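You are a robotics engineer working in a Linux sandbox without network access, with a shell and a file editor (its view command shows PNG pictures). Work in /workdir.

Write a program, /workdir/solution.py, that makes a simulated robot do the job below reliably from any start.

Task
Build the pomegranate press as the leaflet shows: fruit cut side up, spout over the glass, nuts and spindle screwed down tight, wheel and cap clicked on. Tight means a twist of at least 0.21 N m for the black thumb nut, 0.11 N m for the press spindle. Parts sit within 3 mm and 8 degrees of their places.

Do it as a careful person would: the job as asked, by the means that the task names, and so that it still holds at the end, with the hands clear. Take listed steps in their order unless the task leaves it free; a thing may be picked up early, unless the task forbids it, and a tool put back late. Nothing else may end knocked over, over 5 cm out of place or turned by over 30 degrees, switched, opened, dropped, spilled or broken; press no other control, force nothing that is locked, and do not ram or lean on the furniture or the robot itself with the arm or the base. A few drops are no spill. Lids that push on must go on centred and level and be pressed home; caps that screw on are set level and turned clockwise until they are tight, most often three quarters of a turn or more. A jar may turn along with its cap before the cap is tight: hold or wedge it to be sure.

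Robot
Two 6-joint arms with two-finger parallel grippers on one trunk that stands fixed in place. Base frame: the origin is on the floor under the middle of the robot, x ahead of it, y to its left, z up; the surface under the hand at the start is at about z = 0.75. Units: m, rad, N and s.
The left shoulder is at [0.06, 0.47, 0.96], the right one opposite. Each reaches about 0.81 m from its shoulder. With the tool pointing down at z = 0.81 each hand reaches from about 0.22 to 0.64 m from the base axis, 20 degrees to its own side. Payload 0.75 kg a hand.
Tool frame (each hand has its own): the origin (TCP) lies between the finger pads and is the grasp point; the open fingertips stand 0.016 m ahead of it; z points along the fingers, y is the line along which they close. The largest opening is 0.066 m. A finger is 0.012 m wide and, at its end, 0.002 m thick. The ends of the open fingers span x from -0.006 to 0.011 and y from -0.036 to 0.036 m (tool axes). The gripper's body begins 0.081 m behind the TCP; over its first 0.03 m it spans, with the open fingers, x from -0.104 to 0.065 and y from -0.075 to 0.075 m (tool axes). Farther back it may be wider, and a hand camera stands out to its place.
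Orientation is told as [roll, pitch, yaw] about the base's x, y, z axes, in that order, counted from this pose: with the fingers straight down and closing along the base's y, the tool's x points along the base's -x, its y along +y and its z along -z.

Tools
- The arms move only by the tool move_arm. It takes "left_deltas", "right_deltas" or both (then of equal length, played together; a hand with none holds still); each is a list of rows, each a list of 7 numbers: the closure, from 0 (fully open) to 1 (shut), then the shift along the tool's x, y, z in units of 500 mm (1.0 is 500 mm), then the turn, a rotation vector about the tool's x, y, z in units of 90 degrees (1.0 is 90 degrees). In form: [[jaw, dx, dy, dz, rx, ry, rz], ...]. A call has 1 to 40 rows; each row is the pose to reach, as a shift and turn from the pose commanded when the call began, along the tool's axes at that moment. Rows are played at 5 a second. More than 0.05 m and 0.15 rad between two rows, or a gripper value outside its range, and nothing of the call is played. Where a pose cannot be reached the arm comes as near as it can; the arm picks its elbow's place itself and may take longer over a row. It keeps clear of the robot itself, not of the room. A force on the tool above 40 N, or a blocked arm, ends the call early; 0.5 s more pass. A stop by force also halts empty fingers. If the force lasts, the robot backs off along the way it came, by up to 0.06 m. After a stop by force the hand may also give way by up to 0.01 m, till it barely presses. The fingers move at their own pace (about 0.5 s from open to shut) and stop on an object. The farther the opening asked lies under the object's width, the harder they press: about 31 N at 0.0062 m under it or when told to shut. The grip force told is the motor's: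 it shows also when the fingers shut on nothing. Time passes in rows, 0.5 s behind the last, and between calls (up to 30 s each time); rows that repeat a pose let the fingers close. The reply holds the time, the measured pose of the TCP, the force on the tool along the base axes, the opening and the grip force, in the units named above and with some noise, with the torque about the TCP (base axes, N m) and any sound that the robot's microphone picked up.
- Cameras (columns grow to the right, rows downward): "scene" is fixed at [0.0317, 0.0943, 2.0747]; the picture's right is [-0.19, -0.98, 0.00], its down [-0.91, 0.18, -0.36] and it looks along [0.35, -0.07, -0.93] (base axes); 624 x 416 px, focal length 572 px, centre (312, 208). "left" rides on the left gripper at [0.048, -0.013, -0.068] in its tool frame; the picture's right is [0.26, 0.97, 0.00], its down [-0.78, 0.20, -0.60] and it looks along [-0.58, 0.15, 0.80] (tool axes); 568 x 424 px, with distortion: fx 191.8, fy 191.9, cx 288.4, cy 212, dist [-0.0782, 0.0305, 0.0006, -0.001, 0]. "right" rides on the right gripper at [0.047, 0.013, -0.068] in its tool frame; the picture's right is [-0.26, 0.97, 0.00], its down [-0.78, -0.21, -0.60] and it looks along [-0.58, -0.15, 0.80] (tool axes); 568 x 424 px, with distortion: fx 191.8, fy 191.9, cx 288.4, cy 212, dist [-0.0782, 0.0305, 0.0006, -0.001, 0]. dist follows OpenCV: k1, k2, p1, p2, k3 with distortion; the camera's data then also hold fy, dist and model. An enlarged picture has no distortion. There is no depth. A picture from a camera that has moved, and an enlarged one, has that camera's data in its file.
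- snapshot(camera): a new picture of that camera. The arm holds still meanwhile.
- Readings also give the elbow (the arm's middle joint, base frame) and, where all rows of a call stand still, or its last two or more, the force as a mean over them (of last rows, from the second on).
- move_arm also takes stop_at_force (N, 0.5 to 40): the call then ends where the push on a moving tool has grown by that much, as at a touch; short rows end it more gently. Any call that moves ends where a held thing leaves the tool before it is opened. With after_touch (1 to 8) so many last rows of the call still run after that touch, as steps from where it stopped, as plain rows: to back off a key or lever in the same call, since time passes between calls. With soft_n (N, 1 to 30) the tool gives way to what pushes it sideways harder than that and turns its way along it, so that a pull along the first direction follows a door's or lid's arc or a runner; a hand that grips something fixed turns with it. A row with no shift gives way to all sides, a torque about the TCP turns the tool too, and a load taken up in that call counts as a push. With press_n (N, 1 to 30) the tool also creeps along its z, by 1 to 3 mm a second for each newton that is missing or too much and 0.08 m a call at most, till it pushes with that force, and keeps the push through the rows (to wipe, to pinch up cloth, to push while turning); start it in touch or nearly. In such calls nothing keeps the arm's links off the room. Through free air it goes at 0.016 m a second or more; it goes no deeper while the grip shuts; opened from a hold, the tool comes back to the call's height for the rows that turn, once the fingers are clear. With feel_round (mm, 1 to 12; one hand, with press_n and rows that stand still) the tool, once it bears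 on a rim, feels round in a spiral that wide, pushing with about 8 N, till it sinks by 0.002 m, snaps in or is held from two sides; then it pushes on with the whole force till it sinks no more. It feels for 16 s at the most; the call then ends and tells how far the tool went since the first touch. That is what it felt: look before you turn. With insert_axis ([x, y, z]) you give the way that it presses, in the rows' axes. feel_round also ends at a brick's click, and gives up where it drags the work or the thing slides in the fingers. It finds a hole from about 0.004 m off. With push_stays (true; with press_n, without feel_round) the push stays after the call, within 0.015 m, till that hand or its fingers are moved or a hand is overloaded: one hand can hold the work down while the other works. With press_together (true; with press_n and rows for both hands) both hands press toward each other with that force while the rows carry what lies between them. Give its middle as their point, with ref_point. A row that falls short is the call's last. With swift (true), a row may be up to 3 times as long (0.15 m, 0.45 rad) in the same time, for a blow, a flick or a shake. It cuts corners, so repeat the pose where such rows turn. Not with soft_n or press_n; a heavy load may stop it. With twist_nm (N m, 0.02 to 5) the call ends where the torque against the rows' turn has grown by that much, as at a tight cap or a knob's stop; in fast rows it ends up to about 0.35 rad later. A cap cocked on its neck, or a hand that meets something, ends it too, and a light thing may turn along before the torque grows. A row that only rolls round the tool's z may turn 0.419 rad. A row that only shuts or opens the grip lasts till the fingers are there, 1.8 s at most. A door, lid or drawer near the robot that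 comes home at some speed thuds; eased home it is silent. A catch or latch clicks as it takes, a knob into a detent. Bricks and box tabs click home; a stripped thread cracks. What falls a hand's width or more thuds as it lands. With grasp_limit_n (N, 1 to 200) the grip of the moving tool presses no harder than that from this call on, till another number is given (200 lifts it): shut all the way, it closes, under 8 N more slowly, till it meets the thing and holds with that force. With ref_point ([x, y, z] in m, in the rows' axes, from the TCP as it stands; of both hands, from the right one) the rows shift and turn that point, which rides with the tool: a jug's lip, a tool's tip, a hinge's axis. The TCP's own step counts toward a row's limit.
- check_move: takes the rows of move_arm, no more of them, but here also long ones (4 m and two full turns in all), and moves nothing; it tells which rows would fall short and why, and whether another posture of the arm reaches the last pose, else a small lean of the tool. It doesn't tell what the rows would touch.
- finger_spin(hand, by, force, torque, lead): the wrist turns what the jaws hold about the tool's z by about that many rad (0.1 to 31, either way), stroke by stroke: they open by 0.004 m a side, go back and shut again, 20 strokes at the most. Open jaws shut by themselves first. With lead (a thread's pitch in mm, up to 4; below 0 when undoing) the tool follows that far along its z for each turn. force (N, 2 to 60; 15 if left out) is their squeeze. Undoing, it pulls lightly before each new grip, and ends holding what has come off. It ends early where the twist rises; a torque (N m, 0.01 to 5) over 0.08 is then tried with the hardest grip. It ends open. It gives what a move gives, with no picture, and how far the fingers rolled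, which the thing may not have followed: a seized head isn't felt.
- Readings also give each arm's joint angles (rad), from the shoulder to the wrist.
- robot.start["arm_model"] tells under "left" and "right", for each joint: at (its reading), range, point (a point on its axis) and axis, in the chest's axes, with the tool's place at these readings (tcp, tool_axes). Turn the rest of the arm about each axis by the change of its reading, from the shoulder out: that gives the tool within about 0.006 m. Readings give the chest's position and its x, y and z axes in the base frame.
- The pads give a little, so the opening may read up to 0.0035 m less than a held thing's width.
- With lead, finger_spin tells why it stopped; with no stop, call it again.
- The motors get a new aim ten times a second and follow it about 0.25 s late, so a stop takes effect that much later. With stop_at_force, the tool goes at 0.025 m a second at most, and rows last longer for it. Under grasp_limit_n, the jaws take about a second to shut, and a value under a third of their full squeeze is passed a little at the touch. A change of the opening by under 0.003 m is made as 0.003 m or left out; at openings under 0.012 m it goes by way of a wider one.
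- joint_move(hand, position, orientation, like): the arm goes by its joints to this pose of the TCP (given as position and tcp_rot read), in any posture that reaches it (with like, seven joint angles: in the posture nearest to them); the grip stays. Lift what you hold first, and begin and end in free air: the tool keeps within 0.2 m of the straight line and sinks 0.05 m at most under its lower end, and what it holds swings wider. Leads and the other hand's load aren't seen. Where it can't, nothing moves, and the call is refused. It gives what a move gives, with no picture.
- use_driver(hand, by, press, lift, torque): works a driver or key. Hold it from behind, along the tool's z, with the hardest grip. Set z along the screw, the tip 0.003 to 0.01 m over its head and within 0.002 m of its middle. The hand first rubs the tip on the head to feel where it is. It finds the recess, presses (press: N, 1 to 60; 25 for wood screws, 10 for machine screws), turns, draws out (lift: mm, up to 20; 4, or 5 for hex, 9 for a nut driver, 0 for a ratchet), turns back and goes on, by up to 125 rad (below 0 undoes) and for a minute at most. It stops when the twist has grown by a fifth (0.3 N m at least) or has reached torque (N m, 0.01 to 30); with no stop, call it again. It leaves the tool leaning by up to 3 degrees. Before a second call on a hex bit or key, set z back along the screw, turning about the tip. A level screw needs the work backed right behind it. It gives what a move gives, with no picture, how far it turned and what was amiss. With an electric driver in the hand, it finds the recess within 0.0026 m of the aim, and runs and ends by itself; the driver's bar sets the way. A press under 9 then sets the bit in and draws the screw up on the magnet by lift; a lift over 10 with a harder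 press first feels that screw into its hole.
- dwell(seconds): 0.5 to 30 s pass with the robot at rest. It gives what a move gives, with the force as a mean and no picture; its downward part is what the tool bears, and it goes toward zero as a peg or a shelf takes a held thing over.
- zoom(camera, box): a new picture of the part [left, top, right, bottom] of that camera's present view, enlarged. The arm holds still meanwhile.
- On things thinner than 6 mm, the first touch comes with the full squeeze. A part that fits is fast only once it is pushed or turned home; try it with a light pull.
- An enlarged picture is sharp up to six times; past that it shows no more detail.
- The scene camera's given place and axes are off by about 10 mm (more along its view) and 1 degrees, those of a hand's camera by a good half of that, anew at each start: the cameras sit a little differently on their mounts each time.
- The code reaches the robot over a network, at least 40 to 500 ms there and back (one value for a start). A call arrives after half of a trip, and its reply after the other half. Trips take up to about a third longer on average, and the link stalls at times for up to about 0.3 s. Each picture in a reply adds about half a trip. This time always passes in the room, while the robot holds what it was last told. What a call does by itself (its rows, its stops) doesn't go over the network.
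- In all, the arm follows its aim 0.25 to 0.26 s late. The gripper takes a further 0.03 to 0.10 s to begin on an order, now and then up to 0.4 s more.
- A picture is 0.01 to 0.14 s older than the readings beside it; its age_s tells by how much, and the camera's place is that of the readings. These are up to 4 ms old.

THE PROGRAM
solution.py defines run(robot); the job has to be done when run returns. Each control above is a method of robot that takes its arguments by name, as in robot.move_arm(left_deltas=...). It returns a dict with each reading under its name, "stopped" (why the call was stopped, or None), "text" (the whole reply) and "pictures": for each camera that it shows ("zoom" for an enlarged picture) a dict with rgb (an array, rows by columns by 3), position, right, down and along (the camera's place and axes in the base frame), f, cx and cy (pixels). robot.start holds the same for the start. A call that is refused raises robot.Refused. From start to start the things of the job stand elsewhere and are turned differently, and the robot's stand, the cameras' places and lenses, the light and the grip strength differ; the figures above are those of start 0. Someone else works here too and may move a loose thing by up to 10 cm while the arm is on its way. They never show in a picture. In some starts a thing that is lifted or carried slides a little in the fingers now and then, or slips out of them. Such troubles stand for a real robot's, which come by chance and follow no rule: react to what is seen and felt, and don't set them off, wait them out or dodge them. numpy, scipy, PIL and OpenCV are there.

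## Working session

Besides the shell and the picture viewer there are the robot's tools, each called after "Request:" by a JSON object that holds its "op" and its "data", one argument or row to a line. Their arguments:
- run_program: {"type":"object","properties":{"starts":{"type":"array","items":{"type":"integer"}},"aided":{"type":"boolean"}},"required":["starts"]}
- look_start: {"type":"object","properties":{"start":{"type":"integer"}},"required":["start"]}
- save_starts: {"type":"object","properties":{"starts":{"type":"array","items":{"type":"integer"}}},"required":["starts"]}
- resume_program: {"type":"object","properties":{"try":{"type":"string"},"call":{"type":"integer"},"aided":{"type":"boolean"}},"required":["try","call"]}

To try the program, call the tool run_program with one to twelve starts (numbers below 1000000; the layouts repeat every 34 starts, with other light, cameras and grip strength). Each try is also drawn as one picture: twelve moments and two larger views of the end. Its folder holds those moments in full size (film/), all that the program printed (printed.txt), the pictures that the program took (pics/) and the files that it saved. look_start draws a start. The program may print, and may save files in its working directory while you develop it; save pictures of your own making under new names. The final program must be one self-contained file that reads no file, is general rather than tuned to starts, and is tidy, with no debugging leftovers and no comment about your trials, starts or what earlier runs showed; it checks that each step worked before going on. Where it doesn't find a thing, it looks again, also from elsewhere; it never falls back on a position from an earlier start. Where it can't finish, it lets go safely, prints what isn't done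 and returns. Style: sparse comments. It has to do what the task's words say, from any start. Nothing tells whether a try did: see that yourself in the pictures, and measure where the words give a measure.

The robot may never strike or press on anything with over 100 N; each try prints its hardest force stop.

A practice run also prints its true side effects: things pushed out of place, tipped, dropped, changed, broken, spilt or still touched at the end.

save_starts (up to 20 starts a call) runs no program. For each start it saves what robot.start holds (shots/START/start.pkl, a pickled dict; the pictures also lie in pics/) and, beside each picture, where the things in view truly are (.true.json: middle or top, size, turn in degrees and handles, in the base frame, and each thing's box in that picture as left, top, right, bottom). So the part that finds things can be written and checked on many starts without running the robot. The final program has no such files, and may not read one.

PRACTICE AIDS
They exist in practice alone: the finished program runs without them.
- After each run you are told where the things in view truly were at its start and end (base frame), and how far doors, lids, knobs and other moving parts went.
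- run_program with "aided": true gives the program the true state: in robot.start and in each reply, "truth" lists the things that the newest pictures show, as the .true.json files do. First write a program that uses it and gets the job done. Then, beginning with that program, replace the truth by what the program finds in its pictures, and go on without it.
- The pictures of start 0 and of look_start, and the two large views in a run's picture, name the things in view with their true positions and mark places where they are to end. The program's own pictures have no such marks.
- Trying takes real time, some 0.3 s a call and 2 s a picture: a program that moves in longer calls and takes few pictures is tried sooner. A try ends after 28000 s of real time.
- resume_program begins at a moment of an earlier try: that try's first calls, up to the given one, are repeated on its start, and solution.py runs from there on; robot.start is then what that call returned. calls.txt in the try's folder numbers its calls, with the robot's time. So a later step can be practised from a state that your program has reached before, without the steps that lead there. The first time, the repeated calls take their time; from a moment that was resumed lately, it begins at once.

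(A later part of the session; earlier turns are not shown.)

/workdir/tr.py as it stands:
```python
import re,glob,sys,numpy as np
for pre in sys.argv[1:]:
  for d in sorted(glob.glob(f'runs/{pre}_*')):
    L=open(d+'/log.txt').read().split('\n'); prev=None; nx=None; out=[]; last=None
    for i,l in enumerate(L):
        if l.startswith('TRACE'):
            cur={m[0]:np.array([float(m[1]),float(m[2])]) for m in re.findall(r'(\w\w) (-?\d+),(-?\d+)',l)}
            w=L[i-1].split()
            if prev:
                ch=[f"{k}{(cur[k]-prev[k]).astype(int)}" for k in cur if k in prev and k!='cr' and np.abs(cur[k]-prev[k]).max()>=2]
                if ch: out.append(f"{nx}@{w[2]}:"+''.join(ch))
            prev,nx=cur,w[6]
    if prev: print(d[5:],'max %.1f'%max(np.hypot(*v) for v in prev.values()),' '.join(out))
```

Request:
{"op": "run_program", "data": {
  "starts": [20,27,28,29,30,31,32,33,49,53,24,54],
  "aided": true
}}

```text
start 20: the program ran to its end; ended at 2309 s after 1489 calls; force stops 0; side effects: none; picture: runs/049_start20/film.png
truly, at the start (base frame, m): red press base middle [0.581, 0.104, 0.846], turned -4.0 degrees; small juice glass middle [0.308, 0.231, 0.771], turned 61.0 degrees; small steel strainer middle [0.338, -0.245, 0.761], turned 120.0 degrees; steel juice pan middle [0.621, 0.29, 0.76], turned -67.0 degrees; white drain disc middle [0.397, 0.232, 0.754], turned -134.0 degrees; pomegranate half middle [0.316, 0.369, 0.763], turned 108.0 degrees; perforated press basket middle [0.618, 0.424, 0.775], turned 29.0 degrees; black press plate middle [0.468, 0.441, 0.765], turned 116.0 degrees; red crossbar middle [0.411, -0.129, 0.763], turned -91.0 degrees; press column middle [0.581, -0.047, 0.83], turned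 -101.0 degrees; brass washer middle [0.526, -0.052, 0.77], turned -101.0 degrees; press column middle [0.57, -0.101, 0.83], turned -101.0 degrees; brass washer middle [0.515, -0.111, 0.77], turned -101.0 degrees; black thumb nut middle [0.298, 0.157, 0.758], turned 63.0 degrees; black thumb nut middle [0.318, -0.035, 0.758], turned 123.0 degrees; press spindle middle [0.321, -0.174, 0.762], turned 12.0 degrees
truly, at the end (base frame, m): red press base middle [0.401, 0.079, 0.846], turned 0.0 degrees; small juice glass middle [0.401, 0.024, 0.787], turned 61.0 degrees; small steel strainer middle [0.401, 0.026, 0.806], turned 59.0 degrees; steel juice pan middle [0.401, 0.091, 0.832], turned 0.0 degrees; white drain disc middle [0.402, 0.108, 0.83], turned -120.0 degrees; pomegranate half middle [0.402, 0.107, 0.848], turned 107.0 degrees; perforated press basket middle [0.403, 0.107, 0.851], turned 40.0 degrees; black press plate middle [0.402, 0.107, 0.877], turned 119.0 degrees; red crossbar middle [0.402, 0.109, 0.919], turned 0.0 degrees; brass washer middle [0.474, 0.108, 0.922], turned 22.0 degrees; press column middle [0.33, 0.108, 0.836], turned -111.0 degrees; brass washer middle [0.33, 0.107, 0.922], turned -112.0 degrees; black thumb nut middle [0.329, 0.108, 0.932], turned 67.0 degrees; black thumb nut middle [0.473, 0.108, 0.932], turned 90.0 degrees; press spindle middle [0.402, 0.109, 0.926], turned -93.0 degrees; black hand wheel middle [0.402, 0.109, 0.959], turned 9.0 degrees
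Setback with the basket: the basket is not where it was
Setback with the nut: the fingers did not close on the nut

start 27: the program ran to its end; ended at 1385 s after 940 calls; force stops 0; side effects: none; picture: runs/049_start27/film.png
truly, at the start (base frame, m): red press base middle [0.504, -0.072, 0.846], turned -91.0 degrees; small juice glass middle [0.307, 0.104, 0.771], turned -144.0 degrees; small steel strainer middle [0.385, 0.172, 0.761], turned -19.0 degrees; steel juice pan middle [0.582, 0.1, 0.76], turned -93.0 degrees; white drain disc middle [0.457, 0.071, 0.754], turned 0.0 degrees; pomegranate half middle [0.342, 0.284, 0.763], turned 45.0 degrees; perforated press basket middle [0.577, 0.225, 0.775], turned 144.0 degrees; black press plate middle [0.473, 0.219, 0.765], turned -154.0 degrees; red crossbar middle [0.439, -0.305, 0.763], turned -107.0 degrees; press column middle [0.658, -0.234, 0.83], turned -100.0 degrees; brass washer middle [0.603, -0.239, 0.77], turned -100.0 degrees; press column middle [0.648, -0.288, 0.83], turned -100.0 degrees; brass washer middle [0.593, -0.298, 0.77], turned -100.0 degrees; black thumb nut middle [0.317, -0.237, 0.758], turned 169.0 degrees; black thumb nut middle [0.353, -0.149, 0.758], turned 79.0 degrees; press spindle middle [0.635, -0.142, 0.762], turned 180.0 degrees
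truly, at the end (base frame, m): red press base middle [0.348, -0.034, 0.846], turned -90.0 degrees; small juice glass middle [0.293, -0.033, 0.787], turned -145.0 degrees; small steel strainer middle [0.293, -0.034, 0.806], turned -19.0 degrees; steel juice pan middle [0.36, -0.034, 0.832], turned -91.0 degrees; white drain disc middle [0.378, -0.035, 0.83], turned 30.0 degrees; pomegranate half middle [0.377, -0.035, 0.848], turned 91.0 degrees; perforated press basket middle [0.378, -0.034, 0.851], turned 147.0 degrees; black press plate middle [0.377, -0.035, 0.877], turned -153.0 degrees; red crossbar middle [0.377, -0.034, 0.919], turned -90.0 degrees; press column middle [0.377, -0.105, 0.836], turned -110.0 degrees; brass washer middle [0.376, -0.106, 0.922], turned -75.0 degrees; press column middle [0.376, 0.038, 0.836], turned -127.0 degrees; black thumb nut middle [0.317, -0.237, 0.758], turned 169.0 degrees; black thumb nut middle [0.376, 0.038, 0.932], turned 48.0 degrees; press spindle middle [0.635, -0.142, 0.762], turned 180.0 degrees; black hand wheel middle [0.344, -0.347, 0.76], turned -6.0 degrees
Setback with the nut: the nut is not where it was
Setback with the nut: no way is found to bring the nut to its place
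Setback with the nut: no way is found to bring the nut to its place
Setback with the nut: no way is found to bring the nut to its place
Setback with the nut: no way is found to bring the nut to its place
Setback with the nut: no way is found to bring the nut to its place
Setback with the nut: no way is found to bring the nut to its place
Setback with the nut: no way is found to bring the nut to its place

start 28: the program ran to its end; ended at 2349 s after 1492 calls; force stops 0; side effects: none; picture: runs/049_start28/film.png
truly, at the start (base frame, m): red press base middle [0.511, 0.178, 0.846], turned -92.0 degrees; small juice glass middle [0.303, 0.279, 0.771], turned 116.0 degrees; small steel strainer middle [0.393, 0.383, 0.761], turned -98.0 degrees; steel juice pan middle [0.581, 0.366, 0.76], turned -77.0 degrees; white drain disc middle [0.647, 0.236, 0.754], turned -4.0 degrees; pomegranate half middle [0.362, 0.523, 0.763], turned 118.0 degrees; perforated press basket middle [0.577, 0.5, 0.775], turned -55.0 degrees; black press plate middle [0.464, 0.508, 0.765], turned -102.0 degrees; red crossbar middle [0.412, -0.051, 0.763], turned -91.0 degrees; press column middle [0.558, 0.036, 0.83], turned -82.0 degrees; brass washer middle [0.507, 0.014, 0.77], turned -82.0 degrees; press column middle [0.565, -0.018, 0.83], turned -82.0 degrees; brass washer middle [0.515, -0.045, 0.77], turned -82.0 degrees; black thumb nut middle [0.323, 0.15, 0.758], turned 16.0 degrees; black thumb nut middle [0.309, 0.07, 0.758], turned -18.0 degrees; press spindle middle [0.614, -0.146, 0.762], turned 45.0 degrees
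truly, at the end (base frame, m): red press base middle [0.446, 0.171, 0.846], turned -89.0 degrees; small juice glass middle [0.392, 0.17, 0.787], turned 117.0 degrees; small steel strainer middle [0.392, 0.17, 0.806], turned -97.0 degrees; steel juice pan middle [0.458, 0.171, 0.832], turned -89.0 degrees; white drain disc middle [0.475, 0.17, 0.83], turned -152.0 degrees; pomegranate half middle [0.475, 0.171, 0.848], turned 120.0 degrees; perforated press basket middle [0.475, 0.17, 0.851], turned -56.0 degrees; black press plate middle [0.474, 0.171, 0.877], turned -101.0 degrees; red crossbar middle [0.475, 0.171, 0.919], turned -89.0 degrees; press column middle [0.473, 0.243, 0.836], turned -34.0 degrees; press column middle [0.476, 0.099, 0.836], turned -47.0 degrees; brass washer middle [0.476, 0.099, 0.922], turned -64.0 degrees; black thumb nut middle [0.475, 0.099, 0.932], turned -31.0 degrees; black thumb nut middle [0.473, 0.243, 0.932], turned -87.0 degrees; black hand wheel middle [0.475, 0.171, 0.959], turned -77.0 degrees; red centre cap middle [0.475, 0.171, 0.97], turned 160.0 degrees
Setback with the disc: the disc is not where it was

start 29: the program ran to its end; ended at 1753 s after 1116 calls; force stops 0; side effects: none; picture: runs/049_start29/film.png
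truly, at the start (base frame, m): red press base middle [0.459, 0.085, 0.846], turned -6.0 degrees; small juice glass middle [0.451, 0.324, 0.771], turned 26.0 degrees; small steel strainer middle [0.31, 0.117, 0.761], turned -96.0 degrees; steel juice pan middle [0.602, 0.298, 0.76], turned -175.0 degrees; white drain disc middle [0.419, 0.236, 0.754], turned -171.0 degrees; pomegranate half middle [0.341, 0.366, 0.763], turned 49.0 degrees; perforated press basket middle [0.714, 0.378, 0.775], turned -65.0 degrees; black press plate middle [0.544, 0.431, 0.765], turned -74.0 degrees; red crossbar middle [0.429, -0.137, 0.763], turned -84.0 degrees; press column middle [0.545, -0.06, 0.83], turned -90.0 degrees; brass washer middle [0.492, -0.075, 0.77], turned -90.0 degrees; press column middle [0.545, -0.115, 0.83], turned -90.0 degrees; brass washer middle [0.492, -0.135, 0.77], turned -90.0 degrees; black thumb nut middle [0.344, -0.132, 0.758], turned -35.0 degrees; black thumb nut middle [0.64, -0.054, 0.758], turned -23.0 degrees; press spindle middle [0.421, -0.259, 0.762], turned 174.0 degrees
truly, at the end (base frame, m): red press base middle [0.361, 0.074, 0.846], turned 12.0 degrees; small juice glass middle [0.372, 0.022, 0.787], turned -7.0 degrees; small steel strainer middle [0.372, 0.022, 0.806], turned -112.0 degrees; steel juice pan middle [0.359, 0.086, 0.832], turned 12.0 degrees; white drain disc middle [0.356, 0.103, 0.83], turned -174.0 degrees; pomegranate half middle [0.357, 0.102, 0.848], turned 46.0 degrees; perforated press basket middle [0.356, 0.103, 0.851], turned -53.0 degrees; black press plate middle [0.355, 0.103, 0.877], turned -78.0 degrees; red crossbar middle [0.355, 0.102, 0.919], turned 12.0 degrees; brass washer middle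 [0.285, 0.087, 0.922], turned -63.0 degrees; brass washer middle [0.426, 0.117, 0.922], turned -49.0 degrees; black thumb nut middle [0.285, 0.087, 0.932], turned 42.0 degrees; black thumb nut middle [0.425, 0.117, 0.932], turned -17.0 degrees; press spindle middle [0.355, 0.102, 0.926], turned -167.0 degrees; black hand wheel middle [0.355, 0.102, 0.959], turned 5.0 degrees; red centre cap middle [0.355, 0.102, 0.97], turned 54.0 degrees
Setback with the glass: the press is not where it was

start 30: the program ran to its end; ended at 2221 s after 1435 calls; force stops 0; side effects: none; picture: runs/049_start30/film.png
truly, at the start (base frame, m): red press base middle [0.507, 0.117, 0.846], turned -92.0 degrees; small juice glass middle [0.353, 0.208, 0.771], turned 67.0 degrees; small steel strainer middle [0.357, 0.121, 0.761], turned -115.0 degrees; steel juice pan middle [0.619, 0.294, 0.76], turned -93.0 degrees; white drain disc middle [0.474, 0.331, 0.754], turned -96.0 degrees; pomegranate half middle [0.353, 0.343, 0.763], turned -73.0 degrees; perforated press basket middle [0.568, 0.459, 0.775], turned 74.0 degrees; black press plate middle [0.402, 0.437, 0.765], turned -33.0 degrees; red crossbar middle [0.406, -0.121, 0.763], turned -89.0 degrees; press column middle [0.54, -0.044, 0.83], turned -87.0 degrees; brass washer middle [0.488, -0.062, 0.77], turned -87.0 degrees; press column middle [0.543, -0.098, 0.83], turned -87.0 degrees; brass washer middle [0.491, -0.122, 0.77], turned -87.0 degrees; black thumb nut middle [0.337, -0.257, 0.758], turned 0.0 degrees; black thumb nut middle [0.354, -0.083, 0.758], turned 84.0 degrees; press spindle middle [0.455, -0.165, 0.764], turned 148.0 degrees
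truly, at the end (base frame, m): red press base middle [0.348, 0.102, 0.846], turned -88.0 degrees; small juice glass middle [0.294, 0.1, 0.787], turned 20.0 degrees; small steel strainer middle [0.295, 0.099, 0.806], turned -110.0 degrees; steel juice pan middle [0.36, 0.102, 0.832], turned -85.0 degrees; white drain disc middle [0.376, 0.105, 0.83], turned -78.0 degrees; pomegranate half middle [0.375, 0.106, 0.848], turned -65.0 degrees; perforated press basket middle [0.376, 0.106, 0.851], turned 95.0 degrees; black press plate middle [0.375, 0.105, 0.877], turned -30.0 degrees; red crossbar middle [0.377, 0.103, 0.919], turned -88.0 degrees; press column middle [0.375, 0.174, 0.836], turned -123.0 degrees; press column middle [0.38, 0.031, 0.836], turned -81.0 degrees; brass washer middle [0.374, 0.174, 0.922], turned -86.0 degrees; black thumb nut middle [0.38, 0.031, 0.932], turned -41.0 degrees; black thumb nut middle [0.374, 0.175, 0.932], turned 75.0 degrees; black hand wheel middle [0.377, 0.103, 0.959], turned 134.0 degrees; red centre cap middle [0.377, 0.103, 0.97], turned -38.0 degrees
Setback with the crossbar: the crossbar has left the fingers

start 31: the program ran to its end; ended at 2308 s after 1146 calls; force stops 0; side effects: none; picture: runs/049_start31/film.png
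truly, at the start (base frame, m): red press base middle [0.476, 0.084, 0.846], turned 92.0 degrees; small juice glass middle [0.636, 0.174, 0.771], turned 89.0 degrees; small steel strainer middle [0.332, 0.185, 0.761], turned -62.0 degrees; steel juice pan middle [0.566, 0.291, 0.76], turned -51.0 degrees; white drain disc middle [0.406, 0.325, 0.754], turned -176.0 degrees; pomegranate half middle [0.346, 0.415, 0.763], turned 35.0 degrees; perforated press basket middle [0.577, 0.435, 0.775], turned 17.0 degrees; black press plate middle [0.477, 0.452, 0.765], turned -63.0 degrees; red crossbar middle [0.42, -0.121, 0.763], turned -90.0 degrees; press column middle [0.552, -0.079, 0.83], turned -86.0 degrees; brass washer middle [0.5, -0.098, 0.77], turned -86.0 degrees; press column middle [0.556, -0.134, 0.83], turned -86.0 degrees; brass washer middle [0.505, -0.158, 0.77], turned -86.0 degrees; black thumb nut middle [0.423, -0.257, 0.758], turned 170.0 degrees; black thumb nut middle [0.363, -0.117, 0.758], turned 136.0 degrees; press spindle middle [0.609, -0.212, 0.764], turned 57.0 degrees
truly, at the end (base frame, m): red press base middle [0.356, 0.033, 0.846], turned 90.0 degrees; small juice glass middle [0.411, 0.033, 0.787], turned -21.0 degrees; small steel strainer middle [0.41, 0.032, 0.806], turned -62.0 degrees; steel juice pan middle [0.344, 0.033, 0.832], turned 91.0 degrees; white drain disc middle [0.327, 0.033, 0.83], turned -176.0 degrees; pomegranate half middle [0.327, 0.034, 0.848], turned 35.0 degrees; perforated press basket middle [0.326, 0.033, 0.851], turned 20.0 degrees; black press plate middle [0.326, 0.033, 0.877], turned -63.0 degrees; red crossbar middle [0.327, 0.034, 0.919], turned 90.0 degrees; brass washer middle [0.327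, 0.105, 0.922], turned -90.0 degrees; press column middle [0.327, -0.039, 0.836], turned -68.0 degrees; brass washer middle [0.327, -0.038, 0.922], turned -91.0 degrees; black thumb nut middle [0.327, -0.039, 0.932], turned 158.0 degrees; black thumb nut middle [0.327, 0.105, 0.932], turned 109.0 degrees; press spindle middle [0.327, 0.034, 0.926], turned 153.0 degrees; black hand wheel middle [0.327, 0.034, 0.959], turned 147.0 degrees

start 32: the program ran to its end; ended at 2353 s after 1243 calls; force stops 0; side effects: none; picture: runs/049_start32/film.png
truly, at the start (base frame, m): red press base middle [0.5, -0.06, 0.846], turned -91.0 degrees; small juice glass middle [0.348, 0.056, 0.771], turned -65.0 degrees; small steel strainer middle [0.265, 0.033, 0.761], turned -54.0 degrees; steel juice pan middle [0.501, 0.103, 0.76], turned -93.0 degrees; white drain disc middle [0.463, 0.323, 0.754], turned -90.0 degrees; pomegranate half middle [0.34, 0.143, 0.763], turned -170.0 degrees; perforated press basket middle [0.618, 0.219, 0.775], turned -50.0 degrees; black press plate middle [0.442, 0.237, 0.765], turned -73.0 degrees; red crossbar middle [0.374, -0.276, 0.763], turned -95.0 degrees; press column middle [0.495, -0.21, 0.83], turned -90.0 degrees; brass washer middle [0.442, -0.225, 0.77], turned -90.0 degrees; press column middle [0.495, -0.265, 0.83], turned -90.0 degrees; brass washer middle [0.442, -0.285, 0.77], turned -90.0 degrees; black thumb nut middle [0.364, -0.078, 0.758], turned 50.0 degrees; black thumb nut middle [0.563, -0.23, 0.758], turned 93.0 degrees; press spindle middle [0.364, -0.417, 0.761], turned -152.0 degrees
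truly, at the end (base frame, m): red press base middle [0.304, -0.03, 0.846], turned -90.0 degrees; small juice glass middle [0.25, -0.03, 0.787], turned 23.0 degrees; small steel strainer middle [0.249, -0.03, 0.806], turned -99.0 degrees; steel juice pan middle [0.315, -0.03, 0.832], turned -91.0 degrees; pomegranate half middle [0.332, -0.029, 0.848], turned -170.0 degrees; perforated press basket middle [0.332, -0.03, 0.851], turned -36.0 degrees; black press plate middle [0.332, -0.03, 0.877], turned -73.0 degrees; red crossbar middle [0.332, -0.029, 0.919], turned -91.0 degrees; press column middle [0.331, -0.102, 0.836], turned -91.0 degrees; press column middle [0.333, 0.041, 0.836], turned -113.0 degrees; brass washer middle [0.331, -0.101, 0.922], turned -92.0 degrees; black thumb nut middle [0.332, -0.102, 0.932], turned 38.0 degrees; black thumb nut middle [0.333, 0.042, 0.932], turned 94.0 degrees; press spindle middle [0.332, -0.029, 0.926], turned 173.0 degrees; black hand wheel middle [0.332, -0.029, 0.959], turned -86.0 degrees; red centre cap middle [0.332, -0.029, 0.97], turned 61.0 degrees

start 33: the program ran to its end; ended at 2557 s after 1738 calls; force stops 0; side effects: none; picture: runs/049_start33/film.png
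truly, at the start (base frame, m): red press base middle [0.491, -0.017, 0.846], turned -92.0 degrees; small juice glass middle [0.438, 0.129, 0.771], turned -88.0 degrees; small steel strainer middle [0.344, -0.081, 0.761], turned -62.0 degrees; steel juice pan middle [0.543, 0.151, 0.76], turned -86.0 degrees; white drain disc middle [0.666, 0.293, 0.754], turned -149.0 degrees; pomegranate half middle [0.314, 0.285, 0.763], turned 81.0 degrees; perforated press basket middle [0.389, 0.371, 0.775], turned -88.0 degrees; black press plate middle [0.523, 0.331, 0.765], turned 169.0 degrees; red crossbar middle [0.402, -0.288, 0.763], turned 86.0 degrees; press column middle [0.545, -0.16, 0.83], turned -90.0 degrees; brass washer middle [0.492, -0.175, 0.77], turned -90.0 degrees; press column middle [0.545, -0.215, 0.83], turned -90.0 degrees; brass washer middle [0.492, -0.235, 0.77], turned -90.0 degrees; black thumb nut middle [0.678, -0.28, 0.758], turned 91.0 degrees; black thumb nut middle [0.613, -0.129, 0.758], turned -179.0 degrees; press spindle middle [0.455, -0.365, 0.762], turned -19.0 degrees
truly, at the end (base frame, m): red press base middle [0.369, 0.113, 0.846], turned -90.0 degrees; small juice glass middle [0.315, 0.112, 0.787], turned -115.0 degrees; small steel strainer middle [0.314, 0.111, 0.806], turned -137.0 degrees; steel juice pan middle [0.381, 0.112, 0.832], turned -90.0 degrees; white drain disc middle [0.399, 0.111, 0.83], turned -165.0 degrees; pomegranate half middle [0.399, 0.111, 0.848], turned 82.0 degrees; perforated press basket middle [0.399, 0.112, 0.851], turned -90.0 degrees; black press plate middle [0.399, 0.111, 0.877], turned 169.0 degrees; red crossbar middle [0.398, 0.113, 0.919], turned -90.0 degrees; press column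 middle [0.398, 0.185, 0.836], turned -97.0 degrees; brass washer middle [0.398, 0.041, 0.922], turned -111.0 degrees; press column middle [0.398, 0.041, 0.836], turned -83.0 degrees; brass washer middle [0.398, 0.185, 0.922], turned 78.0 degrees; black thumb nut middle [0.397, 0.041, 0.932], turned 94.0 degrees; black thumb nut middle [0.398, 0.185, 0.932], turned 94.0 degrees; press spindle middle [0.398, 0.113, 0.926], turned -95.0 degrees
Setback with the strainer: the right arm has fallen short of its way
Setback with the column: the column does not sit right
Setback with the washer: the washer does not sit in the fingers as it should

start 49: the program ran to its end; ended at 1823 s after 1048 calls; force stops 0; side effects: none; picture: runs/049_start49/film.png
truly, at the start (base frame, m): red press base middle [0.502, 0.2, 0.846], turned -90.0 degrees; small juice glass middle [0.66, 0.317, 0.771], turned -62.0 degrees; small steel strainer middle [0.649, 0.202, 0.761], turned -77.0 degrees; steel juice pan middle [0.509, 0.408, 0.76], turned 77.0 degrees; white drain disc middle [0.335, 0.138, 0.754], turned -59.0 degrees; pomegranate half middle [0.398, 0.54, 0.763], turned 126.0 degrees; perforated press basket middle [0.645, 0.404, 0.775], turned -165.0 degrees; black press plate middle [0.325, 0.401, 0.765], turned 2.0 degrees; red crossbar middle [0.41, -0.035, 0.763], turned -90.0 degrees; press column middle [0.525, 0.042, 0.83], turned -84.0 degrees; brass washer middle [0.474, 0.022, 0.77], turned -84.0 degrees; press column middle [0.531, -0.013, 0.83], turned -84.0 degrees; brass washer middle [0.48, -0.038, 0.77], turned -84.0 degrees; black thumb nut middle [0.298, 0.064, 0.758], turned -4.0 degrees; black thumb nut middle [0.642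, 0.072, 0.758], turned 85.0 degrees; press spindle middle [0.573, -0.042, 0.762], turned 105.0 degrees
truly, at the end (base frame, m): red press base middle [0.414, 0.192, 0.846], turned -87.0 degrees; small juice glass middle [0.36, 0.188, 0.787], turned -74.0 degrees; small steel strainer middle [0.36, 0.189, 0.806], turned 2.0 degrees; steel juice pan middle [0.427, 0.193, 0.832], turned -87.0 degrees; white drain disc middle [0.443, 0.194, 0.83], turned -56.0 degrees; pomegranate half middle [0.442, 0.193, 0.848], turned 128.0 degrees; perforated press basket middle [0.443, 0.193, 0.851], turned -164.0 degrees; black press plate middle [0.443, 0.194, 0.877], turned 8.0 degrees; red crossbar middle [0.442, 0.194, 0.919], turned -87.0 degrees; press column middle [0.439, 0.266, 0.836], turned -107.0 degrees; brass washer middle [0.439, 0.266, 0.922], turned -132.0 degrees; press column middle [0.447, 0.122, 0.836], turned -61.0 degrees; brass washer middle [0.448, 0.121, 0.922], turned -64.0 degrees; black thumb nut middle [0.439, 0.266, 0.932], turned -15.0 degrees; black thumb nut middle [0.642, 0.072, 0.758], turned 85.0 degrees; press spindle middle [0.573, -0.042, 0.762], turned 105.0 degrees
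Setback with the plate: the plate is not where it was
Setback with the nut: no way is found to bring the nut to its place
Setback with the nut: no way is found to bring the nut to its place
Setback with the nut: no way is found to bring the nut to its place
Setback with the nut: no way is found to bring the nut to its place
Setback with the nut: no way is found to bring the nut to its place
Setback with the nut: no way is found to bring the nut to its place
Setback with the nut: no way is found to bring the nut to its place

start 53: the program ran to its end; ended at 2682 s after 1503 calls; force stops 0; side effects: none; picture: runs/049_start53/film.png
truly, at the start (base frame, m): red press base middle [0.5, -0.007, 0.846], turned -96.0 degrees; small juice glass middle [0.33, 0.056, 0.771], turned 84.0 degrees; small steel strainer middle [0.598, 0.178, 0.761], turned 16.0 degrees; steel juice pan middle [0.467, 0.175, 0.76], turned -88.0 degrees; white drain disc middle [0.33, 0.157, 0.754], turned -152.0 degrees; pomegranate half middle [0.332, 0.243, 0.763], turned 97.0 degrees; perforated press basket middle [0.632, 0.339, 0.775], turned 116.0 degrees; black press plate middle [0.48, 0.324, 0.765], turned -140.0 degrees; red crossbar middle [0.427, -0.22, 0.763], turned -88.0 degrees; press column middle [0.546, -0.165, 0.83], turned -76.0 degrees; brass washer middle [0.498, -0.192, 0.77], turned -76.0 degrees; press column middle [0.559, -0.218, 0.83], turned -76.0 degrees; brass washer middle [0.512, -0.25, 0.77], turned -76.0 degrees; black thumb nut middle [0.335, -0.006, 0.758], turned 104.0 degrees; black thumb nut middle [0.338, -0.064, 0.758], turned 97.0 degrees; press spindle middle [0.637, -0.001, 0.762], turned 80.0 degrees
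truly, at the end (base frame, m): red press base middle [0.349, 0.042, 0.846], turned -89.0 degrees; small juice glass middle [0.294, 0.042, 0.787], turned 131.0 degrees; small steel strainer middle [0.294, 0.041, 0.806], turned 16.0 degrees; steel juice pan middle [0.36, 0.041, 0.832], turned -89.0 degrees; white drain disc middle [0.378, 0.041, 0.83], turned -152.0 degrees; pomegranate half middle [0.378, 0.041, 0.848], turned 98.0 degrees; perforated press basket middle [0.378, 0.041, 0.851], turned 115.0 degrees; black press plate middle [0.378, 0.042, 0.877], turned -139.0 degrees; red crossbar middle [0.378, 0.042, 0.919], turned 91.0 degrees; press column middle [0.378, -0.029, 0.836], turned -35.0 degrees; press column middle [0.377, 0.114, 0.836], turned -114.0 degrees; brass washer middle [0.377, 0.114, 0.922], turned -89.0 degrees; black thumb nut middle [0.377, 0.114, 0.932], turned 31.0 degrees; black thumb nut middle [0.378, -0.03, 0.932], turned -178.0 degrees; press spindle middle [0.378, 0.042, 0.926], turned -126.0 degrees; black hand wheel middle [0.378, 0.042, 0.959], turned -168.0 degrees
Setback with the spindle: a pose is out of reach

start 24: the program ran to its end; ended at 2564 s after 1366 calls; force stops 0; side effects: none; picture: runs/049_start24/film.png
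truly, at the start (base frame, m): red press base middle [0.507, 0.103, 0.846], turned -93.0 degrees; small juice glass middle [0.318, 0.111, 0.771], turned 167.0 degrees; small steel strainer middle [0.315, -0.079, 0.761], turned 112.0 degrees; steel juice pan middle [0.533, 0.304, 0.76], turned -88.0 degrees; white drain disc middle [0.346, 0.202, 0.754], turned -117.0 degrees; pomegranate half middle [0.404, 0.371, 0.763], turned 122.0 degrees; perforated press basket middle [0.671, 0.444, 0.775], turned 31.0 degrees; black press plate middle [0.503, 0.41, 0.765], turned 107.0 degrees; red crossbar middle [0.454, -0.108, 0.763], turned 89.0 degrees; press column middle [0.579, -0.059, 0.83], turned -82.0 degrees; brass washer middle [0.529, -0.081, 0.77], turned -82.0 degrees; press column middle [0.587, -0.113, 0.83], turned -82.0 degrees; brass washer middle [0.537, -0.14, 0.77], turned -82.0 degrees; black thumb nut middle [0.395, -0.043, 0.758], turned 122.0 degrees; black thumb nut middle [0.382, -0.116, 0.758], turned 92.0 degrees; press spindle middle [0.645, -0.083, 0.762], turned 49.0 degrees
truly, at the end (base frame, m): red press base middle [0.341, 0.088, 0.846], turned -91.0 degrees; small juice glass middle [0.287, 0.089, 0.787], turned 151.0 degrees; small steel strainer middle [0.288, 0.09, 0.806], turned 110.0 degrees; steel juice pan middle [0.354, 0.088, 0.832], turned -92.0 degrees; white drain disc middle [0.371, 0.088, 0.83], turned -43.0 degrees; pomegranate half middle [0.371, 0.089, 0.848], turned 121.0 degrees; perforated press basket middle [0.371, 0.088, 0.851], turned 32.0 degrees; black press plate middle [0.371, 0.088, 0.877], turned 106.0 degrees; red crossbar middle [0.37, 0.088, 0.919], turned 88.0 degrees; press column middle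 [0.372, 0.159, 0.836], turned -146.0 degrees; brass washer middle [0.369, 0.016, 0.922], turned -70.0 degrees; press column middle [0.368, 0.016, 0.836], turned -69.0 degrees; brass washer middle [0.372, 0.159, 0.922], turned 178.0 degrees; black thumb nut middle [0.368, 0.016, 0.932], turned 124.0 degrees; black thumb nut middle [0.372, 0.16, 0.932], turned 109.0 degrees; black hand wheel middle [0.37, 0.088, 0.959], turned -156.0 degrees
Setback with the glass: the glass has left the fingers
Setback with the spindle: a pose is out of reach

start 54: the program ran to its end; ended at 2149 s after 1492 calls; force stops 0; side effects: none; picture: runs/049_start54/film.png
truly, at the start (base frame, m): red press base middle [0.581, 0.104, 0.846], turned -4.0 degrees; small juice glass middle [0.308, 0.231, 0.771], turned 61.0 degrees; small steel strainer middle [0.338, -0.245, 0.761], turned 120.0 degrees; steel juice pan middle [0.621, 0.29, 0.76], turned -67.0 degrees; white drain disc middle [0.397, 0.232, 0.754], turned -134.0 degrees; pomegranate half middle [0.316, 0.369, 0.763], turned 108.0 degrees; perforated press basket middle [0.618, 0.424, 0.775], turned 29.0 degrees; black press plate middle [0.468, 0.441, 0.765], turned 116.0 degrees; red crossbar middle [0.411, -0.129, 0.763], turned -91.0 degrees; press column middle [0.581, -0.047, 0.83], turned -101.0 degrees; brass washer middle [0.526, -0.052, 0.77], turned -101.0 degrees; press column middle [0.57, -0.101, 0.83], turned -101.0 degrees; brass washer middle [0.515, -0.111, 0.77], turned -101.0 degrees; black thumb nut middle [0.298, 0.157, 0.758], turned 63.0 degrees; black thumb nut middle [0.318, -0.035, 0.758], turned 123.0 degrees; press spindle middle [0.321, -0.174, 0.762], turned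 12.0 degrees
truly, at the end (base frame, m): red press base middle [0.382, 0.082, 0.846], turned -3.0 degrees; small juice glass middle [0.379, 0.028, 0.787], turned 43.0 degrees; small steel strainer middle [0.38, 0.029, 0.806], turned 55.0 degrees; steel juice pan middle [0.383, 0.095, 0.832], turned -4.0 degrees; white drain disc middle [0.384, 0.111, 0.83], turned -122.0 degrees; pomegranate half middle [0.385, 0.112, 0.848], turned 98.0 degrees; perforated press basket middle [0.385, 0.111, 0.851], turned 27.0 degrees; black press plate middle [0.385, 0.111, 0.877], turned 113.0 degrees; red crossbar middle [0.385, 0.111, 0.919], turned -3.0 degrees; press column middle [0.456, 0.107, 0.836], turned -130.0 degrees; brass washer middle [0.313, 0.115, 0.922], turned -70.0 degrees; black thumb nut middle [0.312, 0.115, 0.932], turned 49.0 degrees; black thumb nut middle [0.456, 0.107, 0.932], turned 49.0 degrees; press spindle middle [0.385, 0.111, 0.926], turned -79.0 degrees; black hand wheel middle [0.385, 0.111, 0.959], turned 4.0 degrees; red centre cap middle [0.385, 0.111, 0.97], turned 150.0 degrees
Setback with the glass: the right arm cannot go there
```

```bash
cd /workdir && rm -rf runs/049_*/pics && ./S 049 3 && python tr.py 049
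```

```text
== 049_start20 FINISHED []  1486 cpu 215 next None felt 4 tries 18
   after 434 (basket): the basket is not where it was
   after 1053 (nut): the fingers did not close on the nut
== 049_start24 FINISHED []  1363 cpu 194 next None felt 5 tries 21
   after 173 (glass): the glass has left the fingers
   after 1081 (spindle): a pose is out of reach
== 049_start27 FINISHED ['nut', 'spindle', 'wheel', 'cap']  938 cpu 180 next nut felt 1 tries 13
   after 754 (nut): the nut is not where it was
   after 873 (nut): no way is found to bring the nut to its place
   after 884 (nut): no way is found to bring the nut to its place
== 049_start28 FINISHED []  1489 cpu 223 next None felt 2 tries 17
   after 254 (disc): the disc is not where it was
== 049_start29 FINISHED []  1113 cpu 174 next None felt 2 tries 17
   after 85 (glass): the press is not where it was
== 049_start30 FINISHED []  1432 cpu 203 next None felt 5 tries 18
   after 667 (crossbar): the crossbar has left the fingers
== 049_start31 FINISHED []  1143 cpu 171 next None felt 3 tries 17
== 049_start32 FINISHED []  1240 cpu 186 next None felt 3 tries 17
== 049_start33 FINISHED []  1735 cpu 258 next None felt 10 tries 23
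   after 252 (strainer): the right arm has fallen short of its way
   after 723 (column): the column does not sit right
   after 973 (washer): the washer does not sit in the fingers as it should
== 049_start49 FINISHED ['nut', 'spindle', 'wheel', 'cap']  1046 cpu 185 next nut felt 0 tries 13
   after 492 (plate): the plate is not where it was
   after 960 (nut): no way is found to bring the nut to its place
   after 974 (nut): no way is found to bring the nut to its place
== 049_start53 FINISHED []  1500 cpu 232 next None felt 1 tries 18
   after 1144 (spindle): a pose is out of reach
== 049_start54 FINISHED []  1489 cpu 219 next None felt 3 tries 18
   after 175 (glass): the right arm cannot go there
049_start20 max 2.2 plate@586:ba[ 2 -1]ha[ 2 -1] spindle@1334:di[0 2]
049_start24 max 2.2 
049_start27 max 2.2 
049_start28 max 2.0 basket@490:ha[1 2]
049_start29 max 2.0 
049_start30 max 3.2 basket@535:di[-2 -1]ha[-4 -2]pa[-2  0] nut@986:pa[2 0]
049_start31 max 1.4 strainer@249:gl[2 0]
049_start32 max 1.4 nut@992:ba[ 0 -2] spindle@1033:di[ 0 -2]
049_start33 max 2.8 disc@472:st[ 2 -1] disc@518:pa[0 2]
049_start49 max 2.0 
049_start53 max 2.0 
049_start54 max 2.2 column@684:st[2 1]
```

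```bash
cd /workdir && grep -E "found|^stand|=== check|TROUBLE|^pick" runs/049_start27/log.txt | tail -32 | head -18 | cut -c1-140; grep -E "^stand|^drag|hauled" runs/049_start49/log.txt | cut -c1-140
```

```text
=== checkpoint 537 cpu 114 next column
pick column right az 330 tilt -32 1
=== checkpoint 586 cpu 120 next column
pick column right az 285 tilt -22 1
=== checkpoint 630 cpu 127 next crossbar
pick crossbar right az 270 tilt 0 1
=== checkpoint 669 cpu 133 next washer
pick washer right az 0 tilt -22 1
=== checkpoint 714 cpu 141 next washer
pick washer right az 345 tilt -12 1
=== checkpoint 754 cpu 147 next nut
pick nut right az 345 tilt -22 1
TROUBLE the nut is not where it was
=== checkpoint 768 cpu 150 next nut
found nut 0.58 [ 459.8 -233.9]
pick nut right az 315 tilt -22 1
=== checkpoint 807 cpu 157 next nut
=== checkpoint 873 cpu 160 next nut
stand [378. 192.] way ['disc', 'cap'] shut []
stand [378. 192.] way ['cap'] shut []
stand [378. 192.] way [] shut []
drag [(np.float64(0.1), 32, np.float64(1.0)), (np.float64(0.16), 60, np.float64(0.87))]
  hauled [ 3.9 -3.   0.2  0.   0.2  0.4] leads [-2.9  2.2 -4.   2.7] apart 144.9
  hauled [ 2.4 -2.3  0.2  0.   0.2  2. ] leads [-3.   3.5 -8.3  5.3] apart 145.9
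  hauled [ 0.9 -2.7  0.2  0.   0.1  2.8] leads [ -1.    5.1 -12.2   8.1] apart 145.9
  hauled [ 2.6 -1.6  0.1  0.   0.1  3.4] leads [  0.3   5.8 -17.9  10.1] apart 146.3
```

```bash
cd /workdir; ls; ls runs | tail -20; wc -l src/*.py; cat S; cat L; cat ed.py
```

```text
L
S
__pycache__
acc.py
build.py
cal0.pkl
cal1_0.pkl
cal1_14.pkl
cal1_7.pkl
calall.pkl
debug.py
dev.py
ed.py
exc.py
exp1.py
fitarm.py
fr.pkl
fr.py
fr2.py
fr3.py
fr4.py
kin.py
lay.py
ld.py
m_collect.py
m_enter.py
m_exp.py
m_exp2.py
m_fric.py
m_run.py
meas.py
mont.py
ov.py
p1.py
p2.py
p3.py
pics
plot.py
resume.txt
runs
servo.py
sfm.py
shots
sim.py
sim_extra.py
solution.py
sp.py
src
src_031
src_042
src_043
src_044
src_046
src_049
st.py
start0
stop.txt
t.py
t0.txt
t1.txt
t2.py
t_cal.py
t_cal2.py
t_cal3.py
t_fing.py
t_fing2.py
t_survey.py
tmp.pkl
tr.py
v
vw.py
046_start24
046_start25
046_start26
046_start40
046_start48
046_start49
046_start53
048_start53
049_start20
049_start24
049_start27
049_start28
049_start29
049_start30
049_start31
049_start32
049_start33
049_start49
049_start53
049_start54
   132 src/a_geom.py
   119 src/b_shapes.py
   178 src/c_models.py
   237 src/d_vision.py
   379 src/e_arm.py
   215 src/f_plan.py
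   292 src/g_survey.py
   253 src/h_cell.py
   252 src/i_skills.py
   192 src/j1_drag.py
   176 src/j2_fit.py
    65 src/j3_screw.py
   178 src/k_job.py
  2668 total
#!/bin/bash
# S prefix: one summary per start
for d in $(ls -d /workdir/runs/$1_start* | sort -V); do
echo "== $(basename $d) $(grep -E 'FINISHED|ENDED' $d/log.txt | cut -c1-230) $(grep '=== check' $d/log.txt | tail -1 | cut -c15-) felt $(grep -c 'press 3 ' $d/log.txt) tries $(grep -c 'vantage' $d/log.txt)"
awk '/=== checkpoint/{n=$3; nx=$7} /^TROUBLE/{print "   after " n " (" nx "): " substr($0,9,110)}' $d/log.txt | head -${2:-9}
done
#!/bin/bash
# L run [n]: short log
grep -v '\[k' /workdir/runs/$1/log.txt | grep -v '^    [lr]' | tail -${2:-60} | cut -c1-200
def sub(p,*pairs):
    p='/workdir/src/'+p if not p.startswith('/') else p
    s=open(p).read()
    for a,b in zip(pairs[::2],pairs[1::2]):
        assert s.count(a)==1,(p,a,s.count(a))
        s=s.replace(a,b)
    open(p,'w').write(s)
def cut(p,a,b,new):
    """replace from marker a up to (not including) marker b"""
    p='/workdir/src/'+p
    s=open(p).read(); assert s.count(a)==1,(p,a,s.count(a))
    i=s.index(a); j=len(s) if b is None else s.index(b,i+1)
    open(p,'w').write(s[:i]+new+s[j:])
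```

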